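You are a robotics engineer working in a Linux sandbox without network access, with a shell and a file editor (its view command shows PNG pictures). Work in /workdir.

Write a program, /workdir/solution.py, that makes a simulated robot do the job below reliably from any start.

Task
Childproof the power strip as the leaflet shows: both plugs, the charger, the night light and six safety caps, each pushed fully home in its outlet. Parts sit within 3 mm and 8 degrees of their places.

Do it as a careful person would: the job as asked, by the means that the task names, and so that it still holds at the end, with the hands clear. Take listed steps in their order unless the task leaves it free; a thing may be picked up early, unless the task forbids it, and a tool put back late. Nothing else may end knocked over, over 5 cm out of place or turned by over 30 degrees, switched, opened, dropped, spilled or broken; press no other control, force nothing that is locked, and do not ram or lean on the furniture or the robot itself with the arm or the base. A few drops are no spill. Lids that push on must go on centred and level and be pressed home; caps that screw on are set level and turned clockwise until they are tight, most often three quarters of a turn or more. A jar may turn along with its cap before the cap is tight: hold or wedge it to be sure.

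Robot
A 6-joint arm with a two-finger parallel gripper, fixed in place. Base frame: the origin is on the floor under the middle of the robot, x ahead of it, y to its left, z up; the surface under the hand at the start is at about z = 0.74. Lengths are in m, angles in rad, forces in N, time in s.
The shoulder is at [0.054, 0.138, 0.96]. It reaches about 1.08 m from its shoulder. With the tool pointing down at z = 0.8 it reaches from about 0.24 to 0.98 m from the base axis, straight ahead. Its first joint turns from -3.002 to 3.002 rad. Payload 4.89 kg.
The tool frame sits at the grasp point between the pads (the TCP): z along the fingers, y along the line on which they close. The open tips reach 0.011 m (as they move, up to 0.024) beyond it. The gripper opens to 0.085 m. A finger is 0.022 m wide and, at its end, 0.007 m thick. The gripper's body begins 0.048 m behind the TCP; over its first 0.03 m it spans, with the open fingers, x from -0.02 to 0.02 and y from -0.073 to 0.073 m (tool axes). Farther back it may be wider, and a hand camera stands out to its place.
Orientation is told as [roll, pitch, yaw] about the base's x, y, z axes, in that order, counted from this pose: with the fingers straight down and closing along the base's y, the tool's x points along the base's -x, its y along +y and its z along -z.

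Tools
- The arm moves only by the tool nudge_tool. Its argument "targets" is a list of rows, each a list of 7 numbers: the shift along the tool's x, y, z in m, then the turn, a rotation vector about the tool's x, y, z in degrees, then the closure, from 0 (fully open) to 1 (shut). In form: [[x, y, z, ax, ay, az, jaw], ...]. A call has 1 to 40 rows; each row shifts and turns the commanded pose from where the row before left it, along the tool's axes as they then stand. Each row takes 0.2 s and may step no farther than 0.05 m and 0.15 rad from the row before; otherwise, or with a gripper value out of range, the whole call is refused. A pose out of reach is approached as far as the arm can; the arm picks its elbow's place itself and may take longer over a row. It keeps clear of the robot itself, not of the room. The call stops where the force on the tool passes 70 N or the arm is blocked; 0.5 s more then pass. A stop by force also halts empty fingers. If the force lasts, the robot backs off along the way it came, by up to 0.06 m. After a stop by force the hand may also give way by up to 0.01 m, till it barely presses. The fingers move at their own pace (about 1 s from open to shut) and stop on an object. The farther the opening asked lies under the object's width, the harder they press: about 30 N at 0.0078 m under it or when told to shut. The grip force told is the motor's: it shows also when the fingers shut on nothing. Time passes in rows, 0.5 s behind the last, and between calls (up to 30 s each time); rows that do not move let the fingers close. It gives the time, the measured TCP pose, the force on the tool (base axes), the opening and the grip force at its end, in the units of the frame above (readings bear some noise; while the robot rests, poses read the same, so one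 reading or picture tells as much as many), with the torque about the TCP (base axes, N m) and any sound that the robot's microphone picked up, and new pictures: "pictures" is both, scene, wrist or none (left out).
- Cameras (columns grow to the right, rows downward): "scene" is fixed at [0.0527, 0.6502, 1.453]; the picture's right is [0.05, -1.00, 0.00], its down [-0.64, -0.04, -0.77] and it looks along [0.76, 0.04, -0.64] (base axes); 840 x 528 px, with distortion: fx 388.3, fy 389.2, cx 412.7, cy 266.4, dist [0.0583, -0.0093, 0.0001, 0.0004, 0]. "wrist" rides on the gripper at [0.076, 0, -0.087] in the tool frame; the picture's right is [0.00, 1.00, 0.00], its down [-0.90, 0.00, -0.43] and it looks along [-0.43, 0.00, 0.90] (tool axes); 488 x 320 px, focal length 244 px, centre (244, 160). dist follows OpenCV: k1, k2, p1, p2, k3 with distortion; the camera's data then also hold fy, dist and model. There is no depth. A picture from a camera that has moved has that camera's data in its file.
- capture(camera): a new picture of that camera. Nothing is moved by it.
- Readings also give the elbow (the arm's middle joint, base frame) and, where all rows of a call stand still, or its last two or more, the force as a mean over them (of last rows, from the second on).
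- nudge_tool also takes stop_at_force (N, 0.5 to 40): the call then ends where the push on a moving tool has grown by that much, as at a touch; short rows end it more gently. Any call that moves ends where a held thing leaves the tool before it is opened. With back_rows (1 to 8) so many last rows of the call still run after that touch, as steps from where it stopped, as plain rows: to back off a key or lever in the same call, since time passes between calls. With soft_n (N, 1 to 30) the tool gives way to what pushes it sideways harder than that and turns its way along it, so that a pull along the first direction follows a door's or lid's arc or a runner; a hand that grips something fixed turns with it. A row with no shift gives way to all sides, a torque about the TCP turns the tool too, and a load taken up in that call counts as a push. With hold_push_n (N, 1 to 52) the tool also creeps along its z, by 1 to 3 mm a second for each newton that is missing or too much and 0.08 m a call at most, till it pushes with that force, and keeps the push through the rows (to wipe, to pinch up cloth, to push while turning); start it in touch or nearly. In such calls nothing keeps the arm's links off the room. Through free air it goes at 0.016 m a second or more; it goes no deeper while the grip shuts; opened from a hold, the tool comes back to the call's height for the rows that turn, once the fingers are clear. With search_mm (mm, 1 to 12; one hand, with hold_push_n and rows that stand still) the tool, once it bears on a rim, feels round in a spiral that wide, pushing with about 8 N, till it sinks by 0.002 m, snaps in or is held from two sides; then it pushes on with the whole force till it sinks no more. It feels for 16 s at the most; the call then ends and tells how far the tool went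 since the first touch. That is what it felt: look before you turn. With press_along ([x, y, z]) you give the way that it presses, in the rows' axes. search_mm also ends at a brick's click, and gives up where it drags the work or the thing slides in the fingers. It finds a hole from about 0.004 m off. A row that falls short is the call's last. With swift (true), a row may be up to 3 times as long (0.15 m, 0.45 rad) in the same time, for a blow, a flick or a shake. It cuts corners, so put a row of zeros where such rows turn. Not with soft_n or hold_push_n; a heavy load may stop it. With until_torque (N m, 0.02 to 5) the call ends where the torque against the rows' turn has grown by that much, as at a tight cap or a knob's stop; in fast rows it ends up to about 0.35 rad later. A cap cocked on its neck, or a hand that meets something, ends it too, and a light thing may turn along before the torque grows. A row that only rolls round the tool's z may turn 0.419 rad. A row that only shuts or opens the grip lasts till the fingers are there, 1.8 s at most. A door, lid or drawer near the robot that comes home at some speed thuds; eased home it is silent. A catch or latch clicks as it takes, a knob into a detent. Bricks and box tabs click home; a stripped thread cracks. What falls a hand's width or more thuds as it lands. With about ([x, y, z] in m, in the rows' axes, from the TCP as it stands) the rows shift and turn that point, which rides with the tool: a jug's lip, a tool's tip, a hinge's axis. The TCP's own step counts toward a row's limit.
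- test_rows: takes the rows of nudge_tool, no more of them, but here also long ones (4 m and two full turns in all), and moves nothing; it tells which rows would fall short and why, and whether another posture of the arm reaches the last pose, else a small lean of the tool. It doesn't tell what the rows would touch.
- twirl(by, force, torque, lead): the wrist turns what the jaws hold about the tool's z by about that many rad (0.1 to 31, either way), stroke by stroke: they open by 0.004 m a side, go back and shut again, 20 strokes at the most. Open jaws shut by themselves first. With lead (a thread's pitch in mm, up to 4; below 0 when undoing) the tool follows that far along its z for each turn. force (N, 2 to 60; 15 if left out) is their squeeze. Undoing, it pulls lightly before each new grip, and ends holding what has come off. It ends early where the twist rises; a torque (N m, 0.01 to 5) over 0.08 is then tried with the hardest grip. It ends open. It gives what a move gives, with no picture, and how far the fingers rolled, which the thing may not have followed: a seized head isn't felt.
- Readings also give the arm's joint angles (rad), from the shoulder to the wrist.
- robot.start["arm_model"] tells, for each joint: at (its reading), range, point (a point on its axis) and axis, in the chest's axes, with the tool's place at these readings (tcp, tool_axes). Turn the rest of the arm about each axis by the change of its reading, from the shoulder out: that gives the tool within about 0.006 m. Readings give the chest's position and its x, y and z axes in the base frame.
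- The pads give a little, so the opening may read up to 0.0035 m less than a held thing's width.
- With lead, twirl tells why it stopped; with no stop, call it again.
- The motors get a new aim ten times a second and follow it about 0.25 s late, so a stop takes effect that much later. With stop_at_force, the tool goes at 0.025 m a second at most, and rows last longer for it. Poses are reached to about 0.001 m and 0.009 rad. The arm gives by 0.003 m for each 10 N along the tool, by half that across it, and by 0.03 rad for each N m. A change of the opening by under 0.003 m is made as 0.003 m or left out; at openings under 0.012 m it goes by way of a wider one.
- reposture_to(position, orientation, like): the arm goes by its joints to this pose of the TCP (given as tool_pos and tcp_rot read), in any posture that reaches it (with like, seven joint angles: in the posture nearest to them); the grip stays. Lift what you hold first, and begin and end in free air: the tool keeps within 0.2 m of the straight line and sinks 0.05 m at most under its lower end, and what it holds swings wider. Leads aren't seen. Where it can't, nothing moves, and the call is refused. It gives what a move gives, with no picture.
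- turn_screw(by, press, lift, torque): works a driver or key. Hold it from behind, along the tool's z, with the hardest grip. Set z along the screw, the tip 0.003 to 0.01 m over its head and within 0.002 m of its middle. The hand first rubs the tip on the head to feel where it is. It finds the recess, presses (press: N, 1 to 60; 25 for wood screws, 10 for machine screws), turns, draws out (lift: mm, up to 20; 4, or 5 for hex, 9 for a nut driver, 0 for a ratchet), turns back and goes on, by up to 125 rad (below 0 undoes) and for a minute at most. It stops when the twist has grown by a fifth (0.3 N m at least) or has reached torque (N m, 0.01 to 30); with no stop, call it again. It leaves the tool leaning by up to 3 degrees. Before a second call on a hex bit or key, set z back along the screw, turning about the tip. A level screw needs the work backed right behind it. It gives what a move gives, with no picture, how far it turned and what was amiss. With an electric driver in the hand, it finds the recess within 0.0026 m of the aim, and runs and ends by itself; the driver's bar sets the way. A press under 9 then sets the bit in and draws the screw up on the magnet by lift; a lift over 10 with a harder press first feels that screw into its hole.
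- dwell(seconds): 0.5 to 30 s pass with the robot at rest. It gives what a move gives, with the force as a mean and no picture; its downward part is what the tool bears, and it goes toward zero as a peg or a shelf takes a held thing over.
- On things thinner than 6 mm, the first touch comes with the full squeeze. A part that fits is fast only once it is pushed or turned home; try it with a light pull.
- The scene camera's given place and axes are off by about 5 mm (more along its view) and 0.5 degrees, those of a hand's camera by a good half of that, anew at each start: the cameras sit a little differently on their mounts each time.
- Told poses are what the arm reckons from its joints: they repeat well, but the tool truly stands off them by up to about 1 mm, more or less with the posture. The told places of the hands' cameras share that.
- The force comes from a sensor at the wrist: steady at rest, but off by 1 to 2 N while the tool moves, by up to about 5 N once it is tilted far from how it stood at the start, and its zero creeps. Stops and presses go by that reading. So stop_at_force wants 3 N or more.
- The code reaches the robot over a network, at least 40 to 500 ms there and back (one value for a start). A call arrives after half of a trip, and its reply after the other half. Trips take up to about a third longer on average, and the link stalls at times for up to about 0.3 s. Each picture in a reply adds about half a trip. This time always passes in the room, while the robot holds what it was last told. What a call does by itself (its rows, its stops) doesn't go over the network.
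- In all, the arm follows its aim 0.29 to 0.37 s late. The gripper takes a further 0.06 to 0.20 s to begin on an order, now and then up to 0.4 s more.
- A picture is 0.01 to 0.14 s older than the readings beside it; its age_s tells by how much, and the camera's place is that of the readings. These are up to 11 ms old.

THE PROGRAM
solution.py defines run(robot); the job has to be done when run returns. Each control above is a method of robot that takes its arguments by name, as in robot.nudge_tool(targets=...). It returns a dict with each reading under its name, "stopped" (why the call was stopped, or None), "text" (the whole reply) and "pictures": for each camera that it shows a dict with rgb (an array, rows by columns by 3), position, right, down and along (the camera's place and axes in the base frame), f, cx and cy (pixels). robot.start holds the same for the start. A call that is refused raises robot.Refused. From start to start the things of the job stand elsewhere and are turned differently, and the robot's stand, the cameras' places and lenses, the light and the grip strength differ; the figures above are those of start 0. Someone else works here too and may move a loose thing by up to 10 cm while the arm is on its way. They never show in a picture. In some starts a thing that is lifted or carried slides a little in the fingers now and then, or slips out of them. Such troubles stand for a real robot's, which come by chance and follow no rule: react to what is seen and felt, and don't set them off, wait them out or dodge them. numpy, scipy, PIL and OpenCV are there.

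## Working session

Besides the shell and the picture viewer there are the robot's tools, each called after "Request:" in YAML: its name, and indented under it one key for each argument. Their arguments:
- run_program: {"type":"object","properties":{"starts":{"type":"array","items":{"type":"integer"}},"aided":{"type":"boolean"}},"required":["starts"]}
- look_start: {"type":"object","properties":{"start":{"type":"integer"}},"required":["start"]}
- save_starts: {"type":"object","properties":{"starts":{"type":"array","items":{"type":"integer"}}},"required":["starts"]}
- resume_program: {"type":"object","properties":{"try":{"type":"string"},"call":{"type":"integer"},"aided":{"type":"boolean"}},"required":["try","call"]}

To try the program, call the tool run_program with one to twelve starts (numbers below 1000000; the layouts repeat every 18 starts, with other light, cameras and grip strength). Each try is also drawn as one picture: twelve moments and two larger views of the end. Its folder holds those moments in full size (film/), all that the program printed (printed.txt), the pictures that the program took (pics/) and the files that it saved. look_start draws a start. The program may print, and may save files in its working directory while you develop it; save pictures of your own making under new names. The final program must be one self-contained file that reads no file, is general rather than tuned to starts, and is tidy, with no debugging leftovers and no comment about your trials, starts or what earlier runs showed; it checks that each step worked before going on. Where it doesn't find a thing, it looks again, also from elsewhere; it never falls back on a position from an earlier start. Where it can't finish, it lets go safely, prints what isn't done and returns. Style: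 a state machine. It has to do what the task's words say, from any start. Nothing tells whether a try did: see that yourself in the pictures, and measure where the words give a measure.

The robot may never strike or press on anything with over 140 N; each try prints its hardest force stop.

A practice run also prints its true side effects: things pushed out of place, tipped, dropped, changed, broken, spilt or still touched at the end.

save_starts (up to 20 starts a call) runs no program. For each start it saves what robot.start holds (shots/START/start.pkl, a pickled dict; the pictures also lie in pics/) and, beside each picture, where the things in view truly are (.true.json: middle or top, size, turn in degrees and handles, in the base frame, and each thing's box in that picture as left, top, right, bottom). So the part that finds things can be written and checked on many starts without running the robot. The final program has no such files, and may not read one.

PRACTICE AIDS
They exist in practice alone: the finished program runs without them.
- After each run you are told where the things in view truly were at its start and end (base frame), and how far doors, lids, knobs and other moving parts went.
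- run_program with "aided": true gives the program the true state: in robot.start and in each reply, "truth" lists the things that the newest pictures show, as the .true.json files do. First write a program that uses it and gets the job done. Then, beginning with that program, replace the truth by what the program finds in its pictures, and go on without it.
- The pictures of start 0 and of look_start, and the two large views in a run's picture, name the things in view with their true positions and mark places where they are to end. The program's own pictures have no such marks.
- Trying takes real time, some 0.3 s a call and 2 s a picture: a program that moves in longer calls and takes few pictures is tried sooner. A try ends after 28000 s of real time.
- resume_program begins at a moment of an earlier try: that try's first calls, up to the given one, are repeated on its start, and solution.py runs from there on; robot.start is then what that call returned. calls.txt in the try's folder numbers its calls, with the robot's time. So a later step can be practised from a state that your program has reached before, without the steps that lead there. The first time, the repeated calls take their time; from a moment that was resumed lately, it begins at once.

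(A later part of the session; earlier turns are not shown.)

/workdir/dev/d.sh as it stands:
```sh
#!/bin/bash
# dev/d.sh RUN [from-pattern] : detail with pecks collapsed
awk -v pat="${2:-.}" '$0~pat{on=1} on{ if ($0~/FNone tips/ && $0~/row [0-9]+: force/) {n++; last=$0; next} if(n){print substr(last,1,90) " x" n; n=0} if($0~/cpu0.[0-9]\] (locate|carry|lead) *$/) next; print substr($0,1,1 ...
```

```bash
cd /workdir; cat src/i_grips.py
```

```text
# ------------------------------------------------------------------------------------------------- grips

BACK_OFF = 0.03  # the hand comes to a grip, and leaves it, this far along its fingers
SPARE = 0.014  # the jaws come this much wider than the part
CORD = 0.52  # a plug goes this far from its device without pulling at it
BEND = 10 * DEG  # a cord that is bent farther than this turns its plug once it is let go
LEAN = 18 * DEG  # a plug is righted until the fingers stand at this angle to it
TIGHT = 0.0003  # the least gap between the hand and the things round it
HOVER = 0.03  # a part is carried to this height over its seat


@dataclass
class Grip:
    """The tool's pose in the part's frame, the width held, the opening to come with and what the hold is worth."""
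    tool: np.ndarray
    width: float
    opening: float
    merit: float
    square: bool = True


@dataclass
class Plan:
    """A grip and where it takes the part: into its seat, or to a place on the table that allows a better grip."""
    grip: Grip
    goal: np.ndarray
    final: bool
    upright: bool = True  # if not, the part has to be turned between the pads on its way
    rough: bool = False  # the part's pose is only a guess


def backed(tool, distance=BACK_OFF):
    return tool @ pose(p=-Z * distance)


@functools.lru_cache(maxsize=None)
def holds_of(kind, axis, angle):
    """With the jaws closing along this axis of the part and the fingers at this angle to its z axis:
    the tool's axes, and for each good place of the finger tips that place, the width held and the merit."""
    y = np.eye(3)[axis]
    z = turn(y * angle * DEG) @ -Z
    R = np.array([np.cross(y, z), y, z]).T
    grid = plane_grid(pose(R[:, [0, 2, 1]], SHAPES[kind][0].centre), (-0.05, 0.05), (-0.05, 0.05), MM)
    half = np.zeros(grid.shape[:2], np.float32)
    for piece in SHAPES[kind]:
        outside = np.clip(piece.distance(grid + y * piece.centre[axis]) + piece.radius, 0, 1)
        reach = abs(piece.centre[axis]) + piece.half[axis] - piece.radius + np.sqrt(np.clip(piece.radius ** 2 - outside ** 2, 0, 1))
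        half = np.maximum(half, np.float32(np.where(outside <= piece.radius, reach, 0)))
    pad = {"anchor": (11, 30), "borderType": cv2.BORDER_CONSTANT}
    held = cv2.dilate(half, np.ones((31, 23), np.uint8), **pad)
    passed = cv2.dilate(half, np.ones((103, 27), np.uint8), anchor=(13, 100))
    holds = []
    for level in {abs(piece.centre[axis]) + piece.half[axis] for piece in SHAPES[kind] if piece.sharp}:
        touched = np.float32(half > level - 0.0013)
        area, moment = (cv2.boxFilter(image, -1, (23, 31), normalize=False, **pad)
                        for image in (touched, touched * np.float32(grid[..., 1 - axis])))
        good = (np.abs(held - level) < 0.0003) & (passed < level + 0.0013) & (area > 30) & (level > 0.004)
        depth = (grid[good] - SHAPES[kind][0].centre) @ z
        merit = np.minimum(area[good] / 300, 1) + area[good] / 5000 - 40 * np.abs(moment[good] / area[good]) - 4 * np.abs(depth)
        holds.append(np.c_[grid[good], np.full(good.sum(), 2 * level), merit])
    return R, np.vstack(holds)


def grips_of(kind, floors, steepest=71 * DEG):
    """The best grips that keep the fingers off these floors: each the downward direction in the part's frame and a depth."""
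    grips = []
    for axis, angle in itertools.product((0, 1), range(0, 360, 5)):
        y = np.eye(3)[axis]
        if any(down @ turn(y * angle * DEG) @ -Z < np.cos(steepest) or abs(down @ y) > 0.6 for down, _ in floors):
            continue
        R, holds = holds_of(kind, axis, angle)
        for down, depth in floors:
            lowest = holds[:, :3] @ down + 0.011 * abs(down @ R[:, 0]) + (holds[:, 3] / 2 + 0.012) * abs(down @ y)
            holds = holds[lowest < depth - 0.0025]
        if len(holds):
            *tip, width, merit = holds[holds[:, 4].argmax()]
            tool = pose(R, tip - tip_depth(width) * R[:, 2])
            grips += [Grip(tool @ pose(turn(Z * flip)), width, width + SPARE, merit) for flip in (0, np.pi)]
    return grips


def floor_under(kind, T):
    down = -T[2, :3]
    return down, (corners_of(kind) @ down).max()


def skewed(kind, T, grips):
    """These grips turned about the vertical: enough to fetch a part which the hand can't meet squarely."""
    middle, result = SHAPES[kind][0].centre, []
    for grip, angle in itertools.product(grips, (-60, -45, -30, -15, 15, 30, 45, 60)):
        tool = turned(grip.tool, T[2, :3] * angle * DEG, middle)
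        opening = 2 * np.abs((corners_of(kind) - middle) @ tool[:3, 1]).max() + 0.01
        result.append(Grip(tool, grip.width, min(opening, Arm.OPEN), grip.merit - 0.6 - abs(angle) / 40, False))
    return result


def squared(hold, grip, kind):
    """The part's pose in the tool frame once the pads have squared and centred it."""
    middle = apply(hold, SHAPES[kind][0].centre)
    hold = turned(hold, np.cross(hold[:3, :3] @ grip.tool[:3, 1], Y), middle)
    return shifted(hold, -Y * middle[1])


def lean_of(tool):
    """The angle between the fingers and the z axis of the frame that the tool's pose is given in."""
    return np.arccos(np.clip(-tool[..., 2, 2], -1, 1))


def blade_corner(grip):
    """The corner of the blades' tips on the side that the hand leans to, in the part's frame."""
    return np.array([0, -np.sign(grip.tool[1, 2]) * 0.0032, -BLADE * MM])


def pivoted(kind, grip, lean):
    """The tool's poses in the part's frame as the part turns between the pads, until it has this angle to the fingers."""
    body, tools = SHAPES[kind][0], [grip.tool]
    side = body.centre + body.half * np.array(list(itertools.product([0], *2 * [np.linspace(-0.85, 0.85, 21)])))
    step = unit(np.cross(Z, grip.tool[:3, 2])) * (lean_of(grip.tool) - lean) / 16
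    for _ in range(16):
        x, _, z = apply(inverse(tools[-1]), side).T
        pinched = soft(np.minimum(0.011 - np.abs(x), tip_depth(grip.width) - z) / MM) + 1e-6
        tools.append(turned(tools[-1], step, np.average(side, 0, pinched)))
    return tools


class Planner:
    """Chooses how to take a part to its outlet."""

    def __init__(self, world, part, outlet, here):
        self.world, self.part, self.kind, self.space = world, part, part.kind, world.space(without=part)
        self.seats = [turned(world.seat(outlet), Z * angle) for angle in (0, np.pi)]
        self.outlet, self.here, self.margin = outlet, here, 0.0
        self.device = world.device_for(outlet) if corded(part.kind) else None

    def strain(self, tools, opening, leave):
        """The cost of these tool poses and of the poses that the hand leaves them by; infinite where it can't be."""
        tools = np.asarray(tools)
        away = tools @ pose(p=-Z * BACK_OFF) if leave == "back" else pose(p=Z * HOVER) @ tools
        checks = [(tools, opening), (away, opening)] + [(tools, opening - SPARE)] * (leave == "up")
        room, gap = np.min([self.space.clearance(*check) for check in checks], 0)
        cost = 0.4 * (lean_of(tools) / (45 * DEG)) ** 2
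        cost += 60 * np.clip(0.008 - gap, 0, 1) + 4 * np.clip(0.1 - room, 0, 1)
        return np.where((room > 0.005) & (gap > (self.margin if leave == "back" else TIGHT)), cost, np.inf)

    def strains(self, grips, T, leave="back"):
        """The cost of each grip on the part at this pose."""
        cost, openings = np.zeros(len(grips)), np.round([grip.opening for grip in grips], 3)
        for opening in set(openings):
            cost[openings == opening] = self.strain([T @ g.tool for g, o in zip(grips, openings) if o == opening], opening, leave)
        return cost

    def travel(self, A, B):
        return 0.04 * np.abs(self.space.kinematics.solve(A)[0] - self.space.kinematics.solve(B)[0]).max(1)

    def haul(self, A, B):
        """The cost of carrying the part between these tool poses; a wrist that goes the long way round loops a cord."""
        cost = self.travel(A, B)
        return cost + 5 * (corded(self.kind) & (cost > 0.04 * np.pi))

    def finals(self, T):
        """Grips that can set the part into its outlet after it lay as at T: cost, grip and seat, the best first."""
        grips = [grip for rise in (0.0, 0.011) for grip in grips_of(self.kind, [floor_under(self.kind, T), (-Z, -rise)])]
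        options = [(cost - grip.merit, grip, seat) for seat in self.seats
                   for cost, grip in zip(1.5 * self.strains(grips, seat, "up"), grips) if np.isfinite(cost)]
        return sorted(options, key=lambda option: option[0])

    def direct(self, upright):
        """Plans that go to the outlet in one grip, with their costs."""
        T = self.part.pose
        finals = self.finals(T) if upright else self.levers(T)
        picks = self.strains([grip for _, grip, _ in finals], T)
        return [(cost + pick + self.travel(T @ grip.tool, self.here)[0] + self.haul(T @ grip.tool, seat @ grip.tool)[0],
                 Plan(grip, seat, True, upright)) for (cost, grip, seat), pick in zip(finals, picks) if np.isfinite(pick)]

    def righting(self, grip):
        """How to turn a plug upright in this grip by pushing its blades against the strip's back wall.

        Gives the cost, the tool's poses along that stroke, the grip that it leaves and the seat; None if there is no room.
        """
        strip, tools, options = self.world.strip, pivoted(self.kind, grip, LEAN), []
        seat = max(self.seats, key=lambda seat: (seat @ grip.tool)[:3, 2] @ strip[:3, 1])
        righted, turning = replace(grip, tool=tools[-1]), lean_of(grip.tool) - LEAN
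        give = 0.002 + 0.004 * turning
        for along, first, last in itertools.product((1, 0.75, 0.5, 0.25), (0.55, 0.8), (0, 8 * DEG)):
            stroke = []
            for s, tool in zip(np.linspace(0, 1, len(tools)), tools):
                T = turned(seat, -strip[:3, 0] * (last + (1 - s) * first * turning))
                wall = apply(strip, [along * OUTLETS[self.outlet][0], STRIP_BODY.half[1] - s * give, 0.003 * s - 0.012])
                stroke.append(shifted(T, wall - apply(T, blade_corner(grip))) @ tool)
            options.append((self.strain(stroke[::4], grip.opening, "up").mean() + 0.3 * (1 - along + first) - last, stroke))
        cost, stroke = min(options, key=lambda option: option[0])
        cost += self.strains([righted], seat, "up")[0]
        return (cost, stroke, righted, seat) if np.isfinite(cost) else None

    def levers(self, T):
        """Grips in which a plug that lay as at T can be righted in the camera's sight: cost, grip and seat, the best first."""
        grips = grips_of(self.kind, [floor_under(self.kind, T), (-Z, -0.007)], 91 * DEG) if corded(self.kind) else []
        options = [(self.righting(grip), grip) for grip in grips if grip.tool[2, 0] < -0.55 and abs(grip.tool[0, 1]) > 0.9]
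        return sorted([(way[0] + lean_of(grip.tool) - grip.merit, grip, way[3]) for way, grip in options if way], key=lambda option: option[0])

    def spots(self):
        """Free places on the table, the nearest first; a plug stays within its cord's reach."""
        world = self.world
        points = world.grid()[::7, ::7][world.room[::7, ::7] > 0.035]
        points = points[self.space.distance(points[:, None] + Z * 0.015, 0.03) > 0.025]
        if self.device is not None:
            points = points[np.linalg.norm(points - self.device, axis=1) < CORD]
        radius = np.linalg.norm((points - world.kinematics.origin)[:, :2], axis=1)
        return points[np.argsort(np.linalg.norm(points - self.part.place, axis=1) + 3 * np.clip(radius - 0.85, 0, 1))][:144]

    def stagings(self, moves, places, finals):
        """For each of these first grips, the best of these places (24 headings at each spot) to take a final grip at."""
        T, found, points = self.part.pose, [], places[:, :3, 3]
        then = np.min([cost + self.strain(places @ grip.tool, grip.opening, "back") for cost, grip, _ in finals]
                      or [np.full(len(places), 2.0)], 0).reshape(-1, 24)
        then = (then + 0.4 * np.isinf([np.roll(then, 1, 1), np.roll(then, -1, 1)]).sum(0)).ravel()
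        then += 2 * np.linalg.norm(points - T[:3, 3], axis=1)
        for tried in self.part.tried:
            then += 1.5 * (np.linalg.norm(points - tried, axis=1) < 0.04)
        if self.device is not None:
            cord = self.device - points
            then += 5 * np.clip(np.arccos(np.sum(unit(cord) * places[:, :3, 2], 1)) - BEND, 0, 3)
            then += 1.2 * (self.space.distance(points[:, None] + np.linspace(0, 0.7, 15)[:, None] * cord[:, None]) < 0.005)
        for pick, grip in moves:
            tools = places @ grip.tool
            cost = pick + then + self.strain(tools, grip.opening, "back") + 3 * self.haul(tools, T @ grip.tool)
            found += [(cost[i], Plan(grip, places[i], False)) for i in np.argsort(cost)[:2] if np.isfinite(cost[i])]
        return found

    def restings(self, rest, moves, finals):
        """Plans that leave the part in this rest at one of the nearest spots that will do; for a plug, at any spot."""
        plans, spots = [], self.spots()
        for first in range(0, len(spots), 12):
            places = np.array([shifted(turned(rest, Z * yaw * DEG, (0, 0, 0)), spot)
                               for spot in spots[first:first + 12] for yaw in range(0, 360, 15)])
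            plans += self.stagings(moves, places, finals)
            if plans and self.device is None:
                break
        return plans

    def staged(self, square):
        """Plans that first set the part down elsewhere or otherwise, with their costs."""
        T, plans = self.part.pose, []
        rests = [rest @ pose(turn(Z * a)) for rest, rise in rests_of(self.kind) if rise > 0.0005 or self.kind == "cap" and rest[2, 2] > 0.99
                 for a in ((0, np.pi) if abs(rest[2, 2]) < 0.99 else (0,))]
        for rest in rests:
            grips = grips_of(self.kind, [floor_under(self.kind, T), floor_under(self.kind, rest)])
            if not square:
                grips = skewed(self.kind, T, grips) if rest[2, :3] @ T[2, :3] > 0.98 else []
            picks = self.strains(grips, T) - [grip.merit for grip in grips] + 0.5 * (rest[2, 2] > 0.99)
            moves = [(picks[i], grips[i]) for i in np.argsort(picks)[:8] if np.isfinite(picks[i])]
            finals = {}
            for option in (self.levers(rest) or self.finals(rest)) if moves else ():
                finals.setdefault(tuple(np.round(option[1].tool[:3, :3], 2).ravel()), option)
            finals = list(finals.values())[:16]
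            if moves and (finals or rest[2, 2] > T[2, 2] + 0.3):
                plans += self.restings(rest, moves, finals)
        return plans

    def rough(self):
        """Plans for a part whose pose is only guessed: wide jaws come down round it and take it to a free place."""
        place, level = self.part.place, float(self.world.support(self.part.place))
        rest, _ = max(rests_of(self.kind), key=lambda rest: rest[1])
        if self.device is not None:
            rest = turned(rest, Z * (bearing(self.device - place) - bearing(rest[:3, 2])), (0, 0, 0))
        T = self.part.pose = shifted(rest, np.r_[(place - apply(rest, SHAPES[self.kind][0].centre))[:2], level])
        span, grips = 2 * np.linalg.norm(SHAPES[self.kind][0].half), []
        for yaw, pitch, rise in itertools.product(np.arange(24) * 15 * DEG, np.arange(-3, 4) * 15 * DEG, (3, 8, 12, 16, 20, 26)):
            tool = pose(tool_axes(yaw, pitch), place)
            tool = tool @ pose(p=Z * (level + rise * MM - lowest_tip(tool, 0.0)[2]) / tool[2, 2])
            merit = -0.06 * rise - 0.3 * min(self.part.setbacks, 3) * abs(np.sin(yaw - self.part.setbacks))
            grips += [Grip(inverse(T) @ tool, 0.0075, min(span + spare, Arm.OPEN), merit + 30 * spare, False) for spare in (0.008, 0.028)]
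        shut = np.min([self.space.clearance([T @ grip.tool for grip in grips], width)[1] for width in (0.0, 0.02, 0.04)], 0)
        picks = np.where(shut > TIGHT, self.strains(grips, T) - [grip.merit for grip in grips], np.inf)
        moves = [(picks[i], grips[i]) for i in np.argsort(picks)[:8] if np.isfinite(picks[i])]
        return [(cost, replace(plan, rough=True)) for cost, plan in self.restings(rest, moves, [])]

    def workable(self, plan):
        """Whether there are ways to the grip and on to the goal."""
        grip, start = plan.grip, self.part.pose @ plan.grip.tool
        load = apply(inverse(grip.tool), corners_of(self.kind))
        end = plan.goal @ grip.tool if plan.upright else self.righting(grip)[1][0]
        gaps = self.space.clearance(between(backed(start), start, 0.003), grip.opening)[1]
        return bool(gaps.min() > self.margin and self.world.space().way(self.here, backed(start), grip.opening)
                    and self.space.way(start, shifted(end, Z * HOVER), grip.width, load))

    def first_workable(self, makers, skip):
        """The best workable plan of the first maker that has one, but for so many that are skipped."""
        for self.margin in (0.002 + 0.001 * min(self.part.setbacks, 3), TIGHT):
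            for make in makers:
                plans = [plan for _, plan in sorted(make(), key=lambda option: option[0])]
                workable = list(itertools.islice(filter(self.workable, plans[:12]), skip + 1))
                if workable:
                    return workable[-1]
        return None

    def choose(self):
        """The best plan, or a roomier or later one if the part has let the robot down; None if there is none."""
        makers = [functools.partial(make, plain) for make in (self.direct, self.staged) for plain in (True, False)]
        exact = self.part.pose is not None and self.first_workable(makers, self.part.setbacks // 2)
        return exact or self.first_workable([self.rough], 0)
```

```bash
cd /workdir; cat runs/036_start199/printed.txt | tail -20; dev/d.sh 036_start199 "choose .'back', 0" | cut -c1-220 | head -120
```

```text
#377 press: the teal plug stands 7.6 mm proud
#433 All ten outlets are filled as the leaflet shows.
SETBACKS 1 stagings 2 snaps 10
[642s #322-322 cpu0.0] choose ('back', 0) ('teal plug', array([0.515, 0.647, 0.751]), 0.86) loose 1
   #327 recognise teal plug n2 share 0.85 at [0.528 0.636 0.75 ] tilt 90.0 err [-0.2  0.2  0.7] yaw -0.8 truetilt 90
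[652s #322-327 cpu1.0] locate 
[652s #327-327 cpu8.4] plan final False rough False o40 sq True w26 m0.99 tilt 5>5 to [0.45  0.391 0.749]
     #330 refine pick share 0.90 tips moved 0.6 turn 0.7
[672s #327-333 cpu0.1] pick w25.8 F27.5
     #335 FNone tips [  27.9 -208.7  -22.3] f[1.5, 0.8, 0.5] w26.5  stopped in row 11: for x1
     #336 F1.5 tips [  27.8 -208.7  -22.3] f[0.9, 0.5, 2.6] w26.5  
[685s #333-338 cpu0.1] put_down 
   #343 recognise teal plug n2 share 0.89 at [0.452 0.397 0.751] tilt 89.9 err [0.2 0.4 0.6] yaw 0.8 truetilt 85
[692s #338-343 cpu1.0] locate 
[692s #343-343 cpu0.2] plan final True rough False o40 sq True w26 m0.13 tilt 50>40 to [0.572 0.544 0.772]
     #346 refine pick share 0.93 tips moved 0.6 turn 0.6
[702s #343-349 cpu0.1] pick w25.8 F28.1
     #353 cord in the way False
     #358 F9 tips [-1.  -2.5 -6.1] f[2.0, 0.3, 0.1] w25.8  stopped in row 3: it sank and bears again, or is held from two sides; e i
        mean force: [0.87, -1.06, 6.17] | the tool went since the first touch: [-0.0038, -0.0024, -0.0061] | stops so far: 1, the hardest at 70 N
     #359 F22 tips [-0.8 -2.5 -6.8] f[-2.8, -3.4, 21.4] w25.8  
     #360 F2 tips [-0.8 -2.5 -6.7] f[0.9, -0.2, 2.1] w25.8  
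[736s #354-362 cpu0.0] insert 
     #366 FNone fing [-0.4  1.   9.9] f[0.4, 0.2, 0.7] w12.9  stopped in row 4: force; 
     #367 F15 fing [-0.8  1.1  9. ] f[-1.5, 0.5, 14.4] w13.3  
     #368 F24 fing [-0.8  1.2  8.8] f[-2.4, -0.3, 22.6] w13.3  
     #369 F33 fing [-0.8  1.4  8.6] f[-4.1, -1.9, 32.0] w13.3  
     #370 F5 fing [-0.9  0.5  8.5] f[-1.5, 0.2, 4.2] w13.3  
     #371 F42 fing [-0.9  1.2  8. ] f[-5.5, -2.9, 41.1] w13.6  
     #372 F5 fing [-1.1  0.2  8.1] f[-0.6, -0.7, 4.2] w12.9  
     #373 F50 fing [-0.8  0.8  7.6] f[-7.4, -5.0, 47.2] w13.6  
     #374 F5 fing [-0.8  0.4  7.6] f[-2.2, -0.2, 4.3] w13.3  
[761s #362-377 cpu0.1] press 
press: the teal plug stands 7.6 mm proud
[761s #377-377 cpu0.0] recover 
[776s #377-386 cpu1.1] look_round 
[776s #386-386 cpu0.0] choose ('back', 0) ('teal plug', array([0.574, 0.545, 0.783]), 0.82) loose 1
   #390 recognise teal plug n2 share 0.81 at [0.572 0.545 0.781] tilt 5.2 err [-0.4  0.3  2. ] yaw 1.2 truetilt 4
[783s #386-390 cpu1.0] locate 
[783s #390-390 cpu0.7] plan final True rough False o32 sq True w18 m1.06 tilt 5>0 to [0.572 0.544 0.772]
[796s #390-396 cpu0.1] pick w18.4 F27.2
     #400 cord in the way False
     #403 F9 tips [-0.9 -0.4 -8.5] f[1.3, 0.5, 1.0] w18.0  stopped in row 3: it sank and bears again, or is held from two sides; e i
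        mean force: [-0.48, 0.07, 4.23] | the tool went since the first touch: [0.0003, -0.0003, -0.0058] | stops so far: 1, the hardest at 70 N
     #404 F22 tips [ -1.1   0.3 -13.9] f[-2.5, -2.4, 20.5] w18.0 snap 
     #405 F2 tips [ -1.1   0.3 -13.9] f[3.2, -0.2, 2.4] w18.0  
[818s #401-407 cpu0.0] insert 
[818s #407-407 cpu0.0] choose None None loose 0
[818s #407-407 cpu0.0] inspect 
     #413 FNone fing [0.  0.2 0.4] f[1.3, 1.1, 0.4] w0.0  stopped in row 7: force; 
     #414 F15 fing [-0.   0.4  0.2] f[-2.9, -1.5, 15.3] w0.0  
     #415 F24 fing [ 0.1  0.6 -0. ] f[-1.8, -0.3, 25.1] w0.0  
     #416 F33 fing [ 0.   0.9 -0.1] f[-3.5, -1.0, 32.7] w0.0  
     #417 F5 fing [0.1 1.  0.2] f[3.7, 2.2, 5.5] w0.0  
[836s #407-418 cpu0.3] press 
[836s #418-418 cpu0.0] choose None None loose 0
[836s #418-418 cpu0.0] inspect 
     #422 FNone fing [-0.1  0.5  0.5] f[0.9, 0.9, -0.5] w0.0  stopped in row 7: force; 
     #423 F15 fing [-0.1  0.7  0.3] f[-2.7, -1.3, 14.6] w0.0  
     #424 F24 fing [0.3 1.4 0.3] f[-4.3, -2.6, 23.0] w0.0  
     #425 F33 fing [0.5 2.  0.1] f[-3.4, -1.8, 32.8] w0.0  
     #426 F5 fing [0.6 1.9 0.6] f[2.3, 1.6, 5.5] w0.0  
[851s #418-427 cpu0.2] press 
[851s #427-427 cpu0.0] choose None None loose 0
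[859s #427-432 cpu0.6] inspect 
[862s #432-433 cpu0.0] park 
All ten outlets are filled as the leaflet shows.
```

```bash
cd /workdir; cat src/f_arm.py; cat dev/dbg.py; grep -n "stops so far" runs/036_start199/detail.txt | head -3; sed -n 345,362p runs/036_start199/calls.txt | cut -c1-260
```

```text
# ------------------------------------------------------------------------------------------------ the arm

class Trouble(Exception):
    """A step didn't go as planned."""


class NoWay(Trouble):
    """A move wasn't begun, for want of room or reach."""


class Arm:
    """The robot's controls in terms of poses."""
    OPEN = 0.085

    def __init__(self, robot):
        self.robot, self.mount = robot, Mount()
        self.heard, self.hold = "", None  # hold: the held part's pose in the tool frame
        self.read(robot.start)
        self.aim, self.opening = self.tool, self.OPEN

    def read(self, reply):
        self.tool = pose(Rotation.from_euler("xyz", reply["tcp_rot"]).as_matrix() @ TOOL_DOWN, reply["tool_pos"])
        self.width, self.squeeze = reply["grip_width"], reply["gripper_force"]
        self.stopped = reply.get("stopped")
        self.heard += str(reply.get("heard") or "")

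    def follow(self, poses, **options):
        """Go through these poses, or as far as the robot's own stops allow."""
        closure = float(np.clip(1 - self.opening / self.OPEN, 0, 1))
        for first in range(0, len(poses), 40):
            rows = []
            for T in poses[first:first + 40]:
                step = inverse(self.aim) @ T
                rows.append([*step[:3, 3].tolist(), *(rotvec(step) / DEG).tolist(), closure])
                self.aim = T
            try:
                self.read(self.robot.nudge_tool(targets=rows, **options))
            except self.robot.Refused as refusal:
                self.aim = self.tool
                raise Trouble(f"the robot refused a move: {refusal}")
            if self.stopped or "hold_push_n" in options:
                self.aim = self.tool
                return

    def travel(self, poses):
        """Go through these poses in free air and check that the arm got there."""
        self.follow(poses)
        if "left the tool" in str(self.stopped) and self.hold is None:
            reached = int(np.argmin([np.dot(apart(self.tool, T), (1, 0.1)) for T in poses]))
            self.follow(between(self.aim, poses[reached]) + poses[reached + 1:])
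        distance, angle = apart(self.tool, poses[-1])
        if self.stopped or distance > 0.01 or angle > 0.06:
            self.aim = self.tool
            raise Trouble(f"a move fell short: {self.stopped}")

    def shift(self, by, step=0.02):
        self.travel(between(self.aim, shifted(self.aim, by), step))

    def settle(self):
        """Take out what is left between the measured pose and the aim."""
        goal = self.aim
        for _ in range(2):
            shift, spin = goal[:3, 3] - self.tool[:3, 3], rotvec(goal @ inverse(self.tool))
            if np.abs(shift).max() < 0.00065 and np.abs(spin).max() < 0.006:
                return
            self.follow(between(goal, shifted(turned(goal, spin), shift)))
            self.aim = goal

    def feel_down(self, depth, force):
        """Go down until the hand meets something; tells whether it did."""
        self.follow(between(self.aim, shifted(self.aim, -Z * depth), 0.003), stop_at_force=force)
        return bool(self.stopped)

    def push_down(self, force, rows, **options):
        self.follow([self.aim] * rows, hold_push_n=force, press_along=(-self.aim[2, :3]).tolist(), **options)

    def set_opening(self, opening):
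        self.opening = opening
        self.follow([self.aim])

    def picture(self):
        return View(self.robot.capture(camera="wrist")["pictures"]["wrist"], self.mount, self.tool, self.width)

    def scene(self):
        return View(self.robot.capture(camera="scene")["pictures"]["scene"], Mount())


# ---- dev only
import pickle as _pk, time as _t
_NAME={'safety cap':'cap','phone charger':'charger','night light':'night light','baby monitor plug':'teal plug','sound machine plug':'pink plug'}
class _Spy:
    def __init__(s,r): s.r=r; s.start=r.start; s.Refused=r.Refused; s.last=r.start; s.truth=None; s.n=0
    def nudge_tool(s,**k):
        s.last=s.r.nudge_tool(**k); s.n+=1
        if 'hold_push_n' in k or s.last.get('stopped') or s.last.get('heard') or s.state=='right' and 'stop_at_force' in k:
            j=s.job; x=s.last; T=pose(Rotation.from_euler("xyz", x["tcp_rot"]).as_matrix() @ TOOL_DOWN, x["tool_pos"]); e=''
            if j.outlet and j.world:
                O=inverse(j.world.seat(j.outlet))
                e=('tips '+str((apply(O@T@j.arm.hold,[0,0,-.016])*1000).round(1))) if j.arm.hold is not None else 'fing '+str(((apply(O,lowest_tip(T,x['grip_width']))-Z*top_of(j.kind))*1000).round(1))
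            print(f"     #{s.n} F{k.get('hold_push_n')} {e} f{x['contact_force']} w{x['grip_width']*1000:.1f} {x.get('heard') or ''} {(x.get('stopped') or '')[:90]}")
            if 'search_mm' in k: print('       ',' | '.join(l for l in x['text'].split('\n') if not any(l.startswith(w) for w in('time_s','tool_pos','tcp_rot','contact_force','moment','grip','joint','elbow','chest','truth','stopped')))[:260])
        return s.last
    def capture(s,**k):
        c=s.r.capture(**k); s.n+=1; s.truth=c.get('truth')
        if k['camera']=='wrist': s.pics.append((s.n,s.state,c["pictures"]["wrist"],s.job.arm.tool,s.job.arm.width,s.job.arm.hold)); s.extra[s.n]=dict(truth=s.truth,home=dict(s.job.world.home) if s.job.world else {},outlet=s.job.outlet,place=s.job.part and s.job.part.place)
        return c
def _mid(kind,T):
    c=corners_of(kind)
    if kind.endswith('plug'): return apply(T,[0,0,.012])
    return apply(T,(c.max(0)+c.min(0))/2)
def run(robot):
    np.set_printoptions(suppress=True,linewidth=200)
    spy=_Spy(robot); spy.pics=[]; spy.extra={}; job=Job(spy); spy.job=job
    G=globals(); _L=[]; import builtins; _p0=builtins.print
    def _pr(*a):
        t=' '.join(map(str,a)); _L.append(t.replace('the force on the tool changed by as much as was asked','force').replace('the commanded pos',''))
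        if t[0] not in ' [': _p0(f'#{spy.n}',t[:160])
    G['print']=_pr
    def wrapf(name,show):
        f=G[name]
        def g(*a,**k):
            r=f(*a,**k); show(a,r); return r
        G[name]=g
    def s_rec(a,r):
        e=''
        ts=[t for t in spy.truth or [] if _NAME.get(t['name'])==a[1]]
        if ts:
            m=_mid(a[1],r[0]); t=min(ts,key=lambda t:np.linalg.norm(m-t['centre']))
            e=f"err {((m-t['centre'])*1000).round(1)} yaw {(np.degrees(bearing(r[0][:3,0]))-t['yaw']+90)%180-90:.1f} truetilt {t['tilt']}"
        print(f"   #{spy.n} recognise {a[1]} n{len(a[0])} share {r[1]:.2f} at {r[0][:3,3].round(3)} tilt {np.degrees(np.arccos(min(r[0][2,2],1))):.1f} {e}")
    wrapf('recognise',s_rec)
    f0=G['refine']
    def ref(v,p,T,*a,**k):
        r=f0(v,p,T,*a,**k)
        if spy.state=='right' and len(a[1])==7:
            ts=[t for t in spy.truth or [] if _NAME.get(t['name'])==job.kind]; tl=lambda A:np.degrees(np.arccos(min(1,A[2,2])))
            G_=inverse(r[0])@job.arm.tool
            print(f"     #{spy.n} righted share {r[1]:.2f} lean {np.degrees(lean_of(G_)):.1f} tip {(apply(G_,Z*tip_depth(.026))*1000).round(1)} tilt pred {tl(T):.1f} fit {tl(r[0]):.1f} ({np.degrees(np.arcsin(r[0][:3,2]@job.world.strip[:3,1])):.1f})",*[f"true {t['tilt']} err {(apply(inverse(job.world.strip),_mid(job.kind,r[0]))-apply(inverse(job.world.strip),t['centre'])).round(4)*1000}" for t in ts])
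        if spy.state in('pick','carry'): print(f"     #{spy.n} refine {spy.state} share {r[1]:.2f} tips moved {np.linalg.norm(apply(r[0],[0,0,-.016])-apply(T,[0,0,-.016]))*1000:.1f} turn {np.degrees(apart(r[0],T)[1]):.1f}")
        return r
    G['refine']=ref
    wrapf('calibrate',lambda a,r: print('   calib',r[0][:3,3].round(4),round(np.degrees(bearing(r[0][:3,0])),2),round(r[1],2),(a[2].error[:3,3]*1000).round(1),round(a[3],4)))
    for st in State:
        n=st.name.lower()
        if hasattr(job,n):
            def mk(n,f):
                def g():
                    spy.state=n; t0=_t.process_time(); n0=spy.n
                    try: return f()
                    finally:
                        x=''
                        if n in('plan','regrip') and job.plan_in_hand and job.part.pose is not None:
                            p=job.plan_in_hand; tl=lambda T:np.degrees(np.arccos(np.clip(-(T@p.grip.tool)[2,2],-1,1)))
                            x=f"final {p.final} rough {p.rough} o{p.grip.opening*1000:.0f} sq {p.grip.square} w{p.grip.width*1000:.0f} m{p.grip.merit:.2f} tilt {tl(job.part.pose):.0f}>{tl(p.goal):.0f} to {p.goal[:3,3].round(3)}"
                        if n in('pick','regrip'): x+=f"w{job.arm.width*1000:.1f} F{job.arm.squeeze}"
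                        if n=='choose': x=f"{job.outlet} {job.part and (job.part.kind,job.part.place.round(3),round(float(job.part.share),2))} loose {len(job.world.loose)}"
                        print(f"[{spy.last['time_s']:.0f}s #{n0}-{spy.n} cpu{_t.process_time()-t0:.1f}] {n} {x}")
                return g
            setattr(job,n,mk(n,getattr(job,n)))
    _c0=job.cord_in_the_way
    def _c():
        r=_c0(); print(f'     #{spy.n} cord in the way {r}'); return r
    job.cord_in_the_way=_c
    if 'HOOK' in G: HOOK(job,spy)
    try: job.run()
    finally:
        w=job.world
        _pk.dump(dict(start=robot.start,pics=spy.pics,extra=spy.extra,error=job.arm.mount.error,gain=job.arm.mount.gain,strip=w and w.strip),open('log.pkl','wb'))
        G['print']=_p0
        open('detail.txt','w').write('\n'.join(_L)+'\n')
        print('SETBACKS',sum(job.setbacks.values()),'stagings',sum('] put_down' in l for l in _L),'snaps',sum(' snap ' in l for l in _L))
176:        mean force: [-0.01, -0.23, 3.87] | the tool went since the first touch: [0.0001, -0.0003, -0.0055] | stops so far: 1, the hardest at 70 N
198:        mean force: [0.87, -1.06, 6.17] | the tool went since the first touch: [-0.0038, -0.0024, -0.0061] | stops so far: 1, the hardest at 70 N
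224:        mean force: [-0.48, 0.07, 4.23] | the tool went since the first touch: [0.0003, -0.0003, -0.0058] | stops so far: 1, the hardest at 70 N
345 697.2 s nudge_tool
346 697.4 s capture
347 699.6 s nudge_tool
348 700.7 s nudge_tool
349 702.1 s nudge_tool
350 707.0 s nudge_tool
351 710.5 s nudge_tool
352 713.2 s nudge_tool
353 713.4 s capture
354 715.2 s nudge_tool
355 716.6 s nudge_tool
356 717.6 s nudge_tool
357 718.7 s nudge_tool
358 728.5 s nudge_tool
359 730.6 s nudge_tool
360 732.5 s nudge_tool
361 733.9 s nudge_tool
362 735.6 s nudge_tool
```

```bash
cd /workdir; cat src/g_space.py src/h_world.py
```

```text
# ------------------------------------------------------------------------- free space, ways and viewpoints

CAMERA_PLACE, CAMERA_SIGHT = np.array([0.076, 0, -0.087]), unit(np.array([-0.33, 0, 0.944]))


class Space:
    """The table top and the solids on it, as they bear on the arm."""

    def __init__(self, kinematics, floor, solids):
        self.kinematics, self.floor = kinematics, floor
        self.solids = [(piece, inverse(T), apply(T, piece.centre), np.linalg.norm(piece.half)) for piece, T in solids]

    def distance(self, points, radii=0.0):
        """For groups of balls (n x m x 3): the least gap of each group to the solids, up to about 3 cm."""
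        radii = np.broadcast_to(radii, points.shape[:2])
        middle = points.mean(1)
        size = (np.linalg.norm(points - middle[:, None], axis=2) + radii).max(1)
        gap = np.full(len(points), 0.03)
        for piece, to_piece, *_ in self.solids:
            near = piece.distance(apply(to_piece, middle)) < size + 0.03
            if near.any():
                gap[near] = np.minimum(gap[near], (piece.distance(apply(to_piece, points[near])) - radii[near]).min(1))
        return gap

    def clearance(self, poses, width, load=None):
        """For tool poses: the room left to the arm's limits, and the gap round the arm (and the points of its load)."""
        poses = np.asarray(poses).reshape(-1, 4, 4)
        q, room = self.kinematics.solve(poses)
        gap = np.full(len(poses), -1.0)
        good = room > 0
        if good.any():
            T = poses[good]
            centres, radii = hand_balls(round(width, 3))
            if load is not None:
                centres, radii = np.vstack([centres, load]), np.r_[radii, np.zeros(len(load))]
            hand = centres @ T[:, :3, :3].transpose(0, 2, 1) + T[:, None, :3, 3]
            pads = centres[:, 2] > -0.04
            side, elbow, wrist, link, _ = self.kinematics.frames(q[good])
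            bend = wrist + self.kinematics.offset * side
            arm = np.stack([bend + self.kinematics.link * link, bend + 0.05 * link, bend - 0.02 * link, (bend + wrist) / 2,
                            wrist - 0.02 * side, 0.75 * wrist + 0.25 * elbow, 0.5 * (wrist + elbow)], 1)
            groups = [(hand[:, pads], radii[pads]), (hand[:, ~pads], radii[~pads]), (arm, 0.065)]
            gaps = [self.distance(p, r) for p, r in groups] + [(p[..., 2] - r).min(1) - self.floor for p, r in groups[1:]]
            low = (groups[0][0][..., 2] - groups[0][1]).min(1) - self.floor
            gap[good] = np.min(gaps + [np.where(low > -0.009, 0.03, low)], 0)
        return room, gap

    def passable(self, poses, width, load, margin):
        """Whether the arm can go through these poses; near their ends it may be as tight as it is there."""
        poses = np.array(poses)
        q, _ = self.kinematics.solve(poses)
        room, gap = self.clearance(poses, width, load)
        if room[1:].min() <= 0 or np.abs(np.diff(q, axis=0)).max() > 0.45:
            return False
        centres = hand_balls(round(width, 3))[0] if load is None else np.vstack([hand_balls(round(width, 3))[0], load])
        gap = np.minimum(gap, (poses[:, 2, :3] @ centres.T + poses[:, 2, 3:]).min(1) - self.floor)
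        along = np.r_[0, np.cumsum(np.linalg.norm(np.diff(poses[:, :3, 3], axis=0), axis=1))]
        need = np.minimum(margin, np.minimum(gap[0] + 0.1 * along, gap[-1] + 0.1 * (along[-1] - along)) - 0.002)
        return bool(np.all(gap[1:] >= need[1:]))

    def swing(self, A, B, straight, pace):
        """Poses from A (left out) to B with the joints turning evenly; if straight, the TCP keeps to the line."""
        q = self.kinematics.solve([A, B])[0]
        count = int(max(np.abs(q[1] - q[0]).max() / (0.14 * pace), apart(A, B)[0] / (0.045 * pace))) + 1
        while True:
            s = np.linspace(0, 1, count + 1)[:, None]
            poses = self.kinematics.frames(q[0] + s * (q[1] - q[0]))[-1]
            if straight:
                poses[:, :3, 3] = A[:3, 3] + s * (B[:3, 3] - A[:3, 3])
            poses[0], poses[-1] = A, B
            steps = np.array([apart(a, b) for a, b in zip(poses, poses[1:])])
            excess = (steps / [0.045 * pace, 0.14 * pace]).max()
            if excess <= 1:
                return list(poses[1:])
            if count > 400:
                return None
            count = int(count * min(excess, 1.5)) + 1

    def over(self, T, height):
        """A pose above T, at least this high, drawn in toward the robot as far as the reach demands."""
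        up = shifted(T, Z * max(0.0, height - T[2, 3]))
        inward = -heading(bearing(T[:3, 3] - self.kinematics.origin))
        options = [shifted(up, inward * d) for d in np.arange(0, 0.3, 0.01)]
        return options[int(np.argmax(self.kinematics.solve(options)[1] > 0.01))]

    def way(self, A, B, width, load=None):
        """A clear way for the tool from A to B, as low as will do; None if there is none."""
        pace = 1.0 if load is None else 0.6
        heights = self.floor + np.array([0, 0.08, 0.11, 0.15, 0.2, 0.27, 0.35])
        for margin, height, straight in itertools.product((0.02, 0.008), heights, (True, False)):
            a, b = self.over(A, height), self.over(B, height)
            middle = self.swing(a, b, straight, pace)
            if middle is None:
                continue
            rise = between(A, a, 0.04 * pace) if apart(A, a)[0] > 0.001 else []
            fall = between(b, B, 0.03 * pace) if apart(B, b)[0] > 0.001 else []
            poses = rise + middle + fall + ([] if fall else [B])
            fine = [A] + [T for pair in zip([A] + poses, poses) for T in between(*pair, 0.012, 0.08)]
            if self.passable(fine, width, load, margin):
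                return poses
        return None

    def viewpoints(self, target, distance, here, cost, margin=0.015):
        """Tool poses from which the hand camera sees the target, the best first; cost rates the directions to it."""
        axes = np.array([tool_axes(yaw * DEG, pitch * DEG, roll * DEG) for yaw in range(-180, 180, 15)
                         for pitch in range(-40, 61, 10) for roll in (-30, 0, 30)])
        sight = axes @ CAMERA_SIGHT
        poses = np.tile(np.eye(4), (len(axes), 1, 1))
        poses[:, :3, :3], poses[:, :3, 3] = axes, target - distance * sight - axes @ CAMERA_PLACE
        room, gap = self.clearance(poses, Arm.OPEN)
        rays = target - np.linspace(0.035, distance, 10)[:, None] * sight[:, None]
        hidden = np.clip(0.015 - self.distance(rays), 0, 0.03) * 100
        travel = np.abs(self.kinematics.solve(poses)[0] - self.kinematics.solve(here)[0]).max(1)
        total = cost(sight, axes) + hidden + 0.15 * travel + 0.3 * np.abs(axes[:, 2, 1]) + 3 * np.clip(0.1 - room, 0, 1)
        usable = (room > 0.02) & (gap > margin) & (poses[:, 2, 3] > self.floor + 0.06)
        return [poses[i] for i in np.argsort(total) if usable[i]]


# ---------------------------------------------------------------------------------- the map of the table

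LEAFLET = [(("back", 1), "cap"), (("back", 2), "cap"), (("back", 3), "cap"),  # its steps, in their order
           (("front", 0), "cap"), (("front", 2), "cap"), (("front", 3), "cap"),
           (("front", 4), "night light"), (("front", 1), "charger"),
           (("back", 4), "pink plug"), (("back", 0), "teal plug")]
LEAFLET_SIZE, LEAFLET_LEAN = (0.42, 0.3), 27 * DEG
MAP, CELL = ((-0.8, 0.8), (-0.6, 0.5)), 0.004  # the mapped area, along and across the strip
MARKS = {  # how a kind of part shows from above: its colour, the height of that, and the least share of it round its middle
    "cap": ("white", 0.018, 0.52), "charger": ("black", 0.016, 0.75), "night light": ("yellow", 0.022, 0.45),
    "teal plug": ("teal", 0.011, 0.5), "pink plug": ("pink", 0.011, 0.5)}


@dataclass(eq=False)
class Part:
    """A loose part: its middle and, once it has been looked at closely, its pose."""
    kind: str
    place: np.ndarray
    share: float
    pose: np.ndarray = None
    setbacks: int = 0
    tried: tuple = ()  # the places where it has been set down

    def solids(self):
        if self.pose is not None:
            return [(piece, self.pose) for piece in SHAPES[self.kind]]
        size = {"cap": (46, 46, 36), "charger": (56, 56, 34), "night light": (62, 62, 40)}.get(self.kind, (50, 50, 22))
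        return [(Piece((0, 0, 0), size, 10), pose(p=self.place))]


class World:
    """What is known of the table and the things on it."""

    def __init__(self, kinematics, strip):
        self.kinematics, self.strip = kinematics, strip
        self.loose, self.home = [], {}
        self.walls, self.devices, self.table, self.room = [], [], None, None
        self.things = [(Piece((0, 0, 40), (3000, 3000, 140)), strip), (Piece((0, 320, 120), (900, 400, 300)), strip)]

    @property
    def floor(self):
        return self.strip[2, 3] - STRIP_HEIGHT

    def seat(self, outlet):
        return self.strip @ pose(p=OUTLETS[outlet])

    def device_for(self, outlet):
        """Where the device stands whose plug goes into this outlet; None if no device was seen."""
        return min(self.devices, key=lambda device: np.linalg.norm(device - self.seat(outlet)[:3, 3]), default=None)

    def fittings(self):
        """The strip's switch and the parts that sit in its outlets."""
        return [(STRIP_SWITCH, self.strip)] + [(piece, self.seat(outlet)) for outlet, kind in self.home.items()
                                               for piece in SHAPES[kind] if piece.centre[2] > 0]

    def space(self, without=None):
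        solids = [(piece, self.strip) for piece in [STRIP_BODY] + STRIP_TABS] + self.fittings() + self.things + self.walls
        return Space(self.kinematics, self.floor, solids + [s for part in self.loose if part is not without for s in part.solids()])

    def grid(self, height=0.0):
        return plane_grid(pose(self.frame[:3, :3], [*self.frame[:2, 3], self.floor + height]), *MAP, CELL)

    def cells(self, points):
        return (apply(inverse(self.frame), points)[..., :2] - np.array(MAP)[:, 0]) / CELL

    def box(self, cells, height, pad=0.0):
        """An upright box round these cells of the grid."""
        points = self.grid()[cells][:, :2].astype(np.float32)
        centre, size, angle = cv2.minAreaRect(points)
        piece = Piece((0, 0, height / MM / 2), np.r_[np.array(size) + CELL + 2 * pad, height] / MM, 2)
        return piece, pose(turn(Z * angle * DEG), [*centre, self.floor])

    def mosaic(self, views, images, unknown, grid, least=1):
        """The mean of the pictures' values at the grid's points, and how far each is seen by the least number of them."""
        total, weight = np.zeros((2, *grid.shape[:2]), np.float32)
        for view, image, mask in zip(views, images, unknown):
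            pixels = view.project(grid)
            known = sample((~mask).astype(np.float32), pixels, 0.0)
            total += known * sample(image, pixels)
            weight += known
        return total / np.maximum(weight, least), np.minimum(weight / least, 1)

    def map_table(self, views):
        """Find the table top, the walls that may stand round it, the leaflet and the other large things on it."""
        self.frame = self.strip
        grid = self.grid()
        wood = [view.colour("wood") * soft((view.colour("level") - 0.55) / 0.1) * ~view.colour("hand") for view in views]
        bare = np.max([sample(image, view.project(grid), 0.0) for view, image in zip(views, wood)], 0) > 0.25
        _, labels, stats, _ = cv2.connectedComponentsWithStats(cv2.morphologyEx(bare.astype(np.uint8), cv2.MORPH_CLOSE, disc(2)))
        top = np.zeros(bare.shape, np.uint8)
        paint(top, np.argwhere(labels == 1 + stats[1:, cv2.CC_STAT_AREA].argmax())[:, ::-1])
        self.table = cv2.erode(top, disc(3), borderValue=0) > 0
        self.room = CELL * cv2.distanceTransform((bare & self.table).astype(np.uint8), cv2.DIST_L2, 5)
        self.walls = self.walls_round(*self.box(top > 0, 1.0))
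        self.things, self.devices = self.find_leaflet(~bare & self.table), []
        hidden = [view.colour("hand") | view.cover([STRIP_BODY], self.strip, 2) for view in views]
        for piece, T in self.things:
            hidden = [mask | view.cover([piece], T, 2) for view, mask in zip(views, hidden)]
        holder, devices = [view.colour("blue") for view in views], [1 - image for image in wood]
        for images, height, pad in ((holder, 0.021, 0.0), (devices, 0.11, 0.006)):
            share, _ = self.mosaic(views, images, hidden, self.grid(0.02))
            cells = cv2.morphologyEx(((share > 0.55) & self.table).astype(np.uint8), cv2.MORPH_CLOSE, disc(2))
            count, labels = cv2.connectedComponents(cv2.morphologyEx(cells, cv2.MORPH_OPEN, disc(6)))
            for cells in (labels == number for number in range(1, count)):
                if cells.sum() * CELL ** 2 > 0.004:
                    piece, T = self.box(cells, height, pad)
                    self.things.append((piece, T))
                    hidden = [mask | view.cover([piece], T, 3) for view, mask in zip(views, hidden)]
                    self.devices += [T[:3, 3]] * (images is devices)

    def walls_round(self, piece, T):
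        """A wall is taken to stand at each side of the table but the one that the robot works from."""
        robot, walls = apply(inverse(T), self.kinematics.origin), []
        for axis, sign in itertools.product((0, 1), (-1, 1)):
            if sign * robot[axis] < piece.half[axis] - 0.3:
                out = sign * np.eye(3)[axis]
                walls.append((Piece(out * (piece.half[axis] / MM + 100), 4000 - 3800 * np.abs(out)), T))
        return walls

    def find_leaflet(self, taken):
        """The leaflet as a thick slab that leans back from the long straight foot which it turns to the robot."""
        width, height = LEAFLET_SIZE
        local, best = plane_grid(np.eye(4), (-0.26, 0.26), (-0.26, 0.26), CELL), (0.6, None)
        for yaw in np.arange(-60, 61) * DEG:
            u, v, _ = np.moveaxis(local @ turn(Z * yaw), -1, 0)
            inside = soft(np.minimum(width / 2 - np.abs(u), np.minimum(v, 0.1 - v)) / CELL)
            rim = soft(np.minimum(width / 2 + 0.02 - np.abs(u), np.minimum(v + 0.02, 0.1 - v)) / CELL) - inside
            (x, y), score = peak(cv2.filter2D(taken.astype(np.float32), -1, inside / inside.sum() - rim / rim.sum()))
            if score > best[0]:
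                best = (score, pose(turn(Z * yaw) @ self.frame[:3, :3], self.grid()[0, 0] + CELL * self.frame[:3, :3] @ [x, y, 0]))
        if best[1] is None:
            return []
        slab = Piece((0, 60, height / MM / 2), (width / MM + 12, 124, height / MM + 10))
        return [(slab, best[1] @ pose(turn(-X * LEAFLET_LEAN)))]

    def faces(self, view, width, depth, grow):
        """The pixels of the outlets' white faces, taken to be of this size in mm."""
        return np.any([view.cover([Piece((0, -2.6, 0), (width, depth, 0.5))], self.seat(outlet), grow) for outlet in OUTLETS], 0)

    def read_colours(self, view):
        """Mark the pixels where other things may have the parts' colours; on the strip, judge white and black by its grey."""
        body, inner = view.cover([STRIP_BODY] + STRIP_TABS, self.strip, 1), self.faces(view, 31, 28, 0)
        lettering = view.cover([Piece((162, 0, 0), (36, 110, 0.5))], self.strip)
        below = view.at_height(np.dstack(np.indices(view.shape)[::-1]), self.floor)
        view.hidden = view.colour("hand") | (sample(self.table.astype(np.float32), self.cells(below), 0.0) < 0.5)
        for piece, T in [thing for thing in self.things if thing[0].half[2] > 0.02]:
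            view.hidden |= view.cover([piece], T, 2)
        fitted = [(piece.colour, view.cover([piece], T, 2)) for piece, T in self.fittings()]
        view.unknown = np.any([view.hidden, self.faces(view, 39, 36, 1), lettering] + [mask for _, mask in fitted], 0)
        light, warmth, white, black, plain = map(view.colour, ("light", "warmth", "white", "black", "plain"))
        grey = view.cover([STRIP_TOP], self.strip) & ~view.unknown
        if grey.sum() > 50:
            ratio, warmer = light / np.median(light[grey]), warmth - np.median(warmth[grey])
            bright = soft((ratio - 1.25) / 0.15)
            white[body] = (plain * soft((ratio - 0.85) / 0.15) * soft((warmer + 0.05 * bright - 0.065) / 0.03))[body]
            black[body] = np.where(inner, 1 - plain * bright, soft((0.6 - ratio) / 0.1))[body]
        glare = cv2.erode(np.uint8(body & (view.raw.max(2) > 248)), disc(2))
        glare = cv2.dilate(glare, disc(2 + int(0.008 * min(view.scale(self.strip[:3, 3]), 2000)))) > 0
        masked = np.any([glare & body] + [mask for colour, mask in fitted if colour != "white"], 0)
        flanks = body & ~view.cover([STRIP_TOP], self.strip)
        view.vague = {"white": masked | view.unknown & (white > 0.3),
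                      "black": masked | flanks | body & ~inner & (np.maximum(black, white) < 0.5) & (plain > 0.5)}

    def support(self, points, reach=0.0):
        """The height of the top that a part at these points would lie on."""
        height = np.full(np.shape(points)[:-1], self.floor)
        for piece, T in [(STRIP_BODY, self.strip)] + [thing for thing in self.things if thing[0].half[2] < 0.02]:
            over = np.all(np.abs(apply(inverse(T), points) - piece.centre)[..., :2] < piece.half[:2] + reach, -1)
            height[over] = apply(T, piece.centre)[2] + piece.half[2]
        return height

    def on_strip(self, part):
        return self.support(part.place, 0.005) > self.strip[2, 3] - 0.001

    def colour_share(self, views, colour, grid, least):
        """How much of the surroundings of each grid point has this colour, and how far the pictures show that point."""
        telling = [np.ones(view.shape, np.float32) * np.logical_not(view.vague.get(colour, False)) for view in views]
        hidden = [view.hidden for view in views]
        hits, known = self.mosaic(views, [view.colour(colour) * image for view, image in zip(views, telling)], hidden, grid, least)
        weight, _ = self.mosaic(views, telling, hidden, grid, least)
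        hits, weight = (cv2.GaussianBlur(image, (0, 0), 0.008 / CELL) for image in (hits, weight + 1 - known))
        return hits / np.maximum(weight, 0.5), known

    def spot_parts(self, views, around=None, trusted=None):
        """Renew the list of loose parts in the area that these pictures show, or in the part of it round a point.

        Near by, a glare can look like a cap, so there a part has to show in two pictures.  Where more show than
        there are outlets left for, the plainest are kept, and the trusted one before the others.
        """
        for view in views:
            self.read_colours(view)
        ground = self.grid()
        ground[..., 2] = self.support(ground)
        area = self.table if around is None else np.linalg.norm(ground - around, axis=2) < 0.15
        found, kept = [], []
        for kind, (colour, height, least) in MARKS.items():
            grid = ground + Z * height
            share, known = self.colour_share(views, colour, grid, 1 if around is None else 2)
            known = cv2.GaussianBlur(known * area, (0, 0), 0.008 / CELL)
            unseen = [part for part in self.loose if part.kind == kind and sample(known, self.cells([[part.place]])) < 0.9]
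            for cell in map(tuple, np.argwhere(area & (share > 0.6 * least) & (share == cv2.dilate(share, disc(6))))):
                near = (np.linalg.norm(grid - grid[cell], axis=2) < 0.02) * np.maximum(share - 0.5 * share[cell], 0)
                new = Part(kind, np.tensordot(near, grid, 2) / near.sum(), share[cell])
                old = next((part for part in self.loose if part.kind == kind and np.linalg.norm((new.place - part.place)[:2]) < 0.022), new)
                if old.pose is None and old not in unseen:
                    old.place, old.share = new.place, max(new.share, (old.share + new.share) / 2)
                found += [old] * int(old is not new or new.share > least)
            found += unseen
        vacancies = [kind for outlet, kind in LEAFLET if outlet not in self.home]
        for part in sorted(found, key=lambda part: (part.kind != "night light", part is not trusted, 0.05 * part.setbacks - part.share)):
            if part.kind in vacancies and all(np.linalg.norm(part.place - other.place) > (0.037 if other.kind == "night light" else 0.02)
                                              for other in kept):
                vacancies.remove(part.kind)
                kept.append(part)
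        self.loose = kept
```

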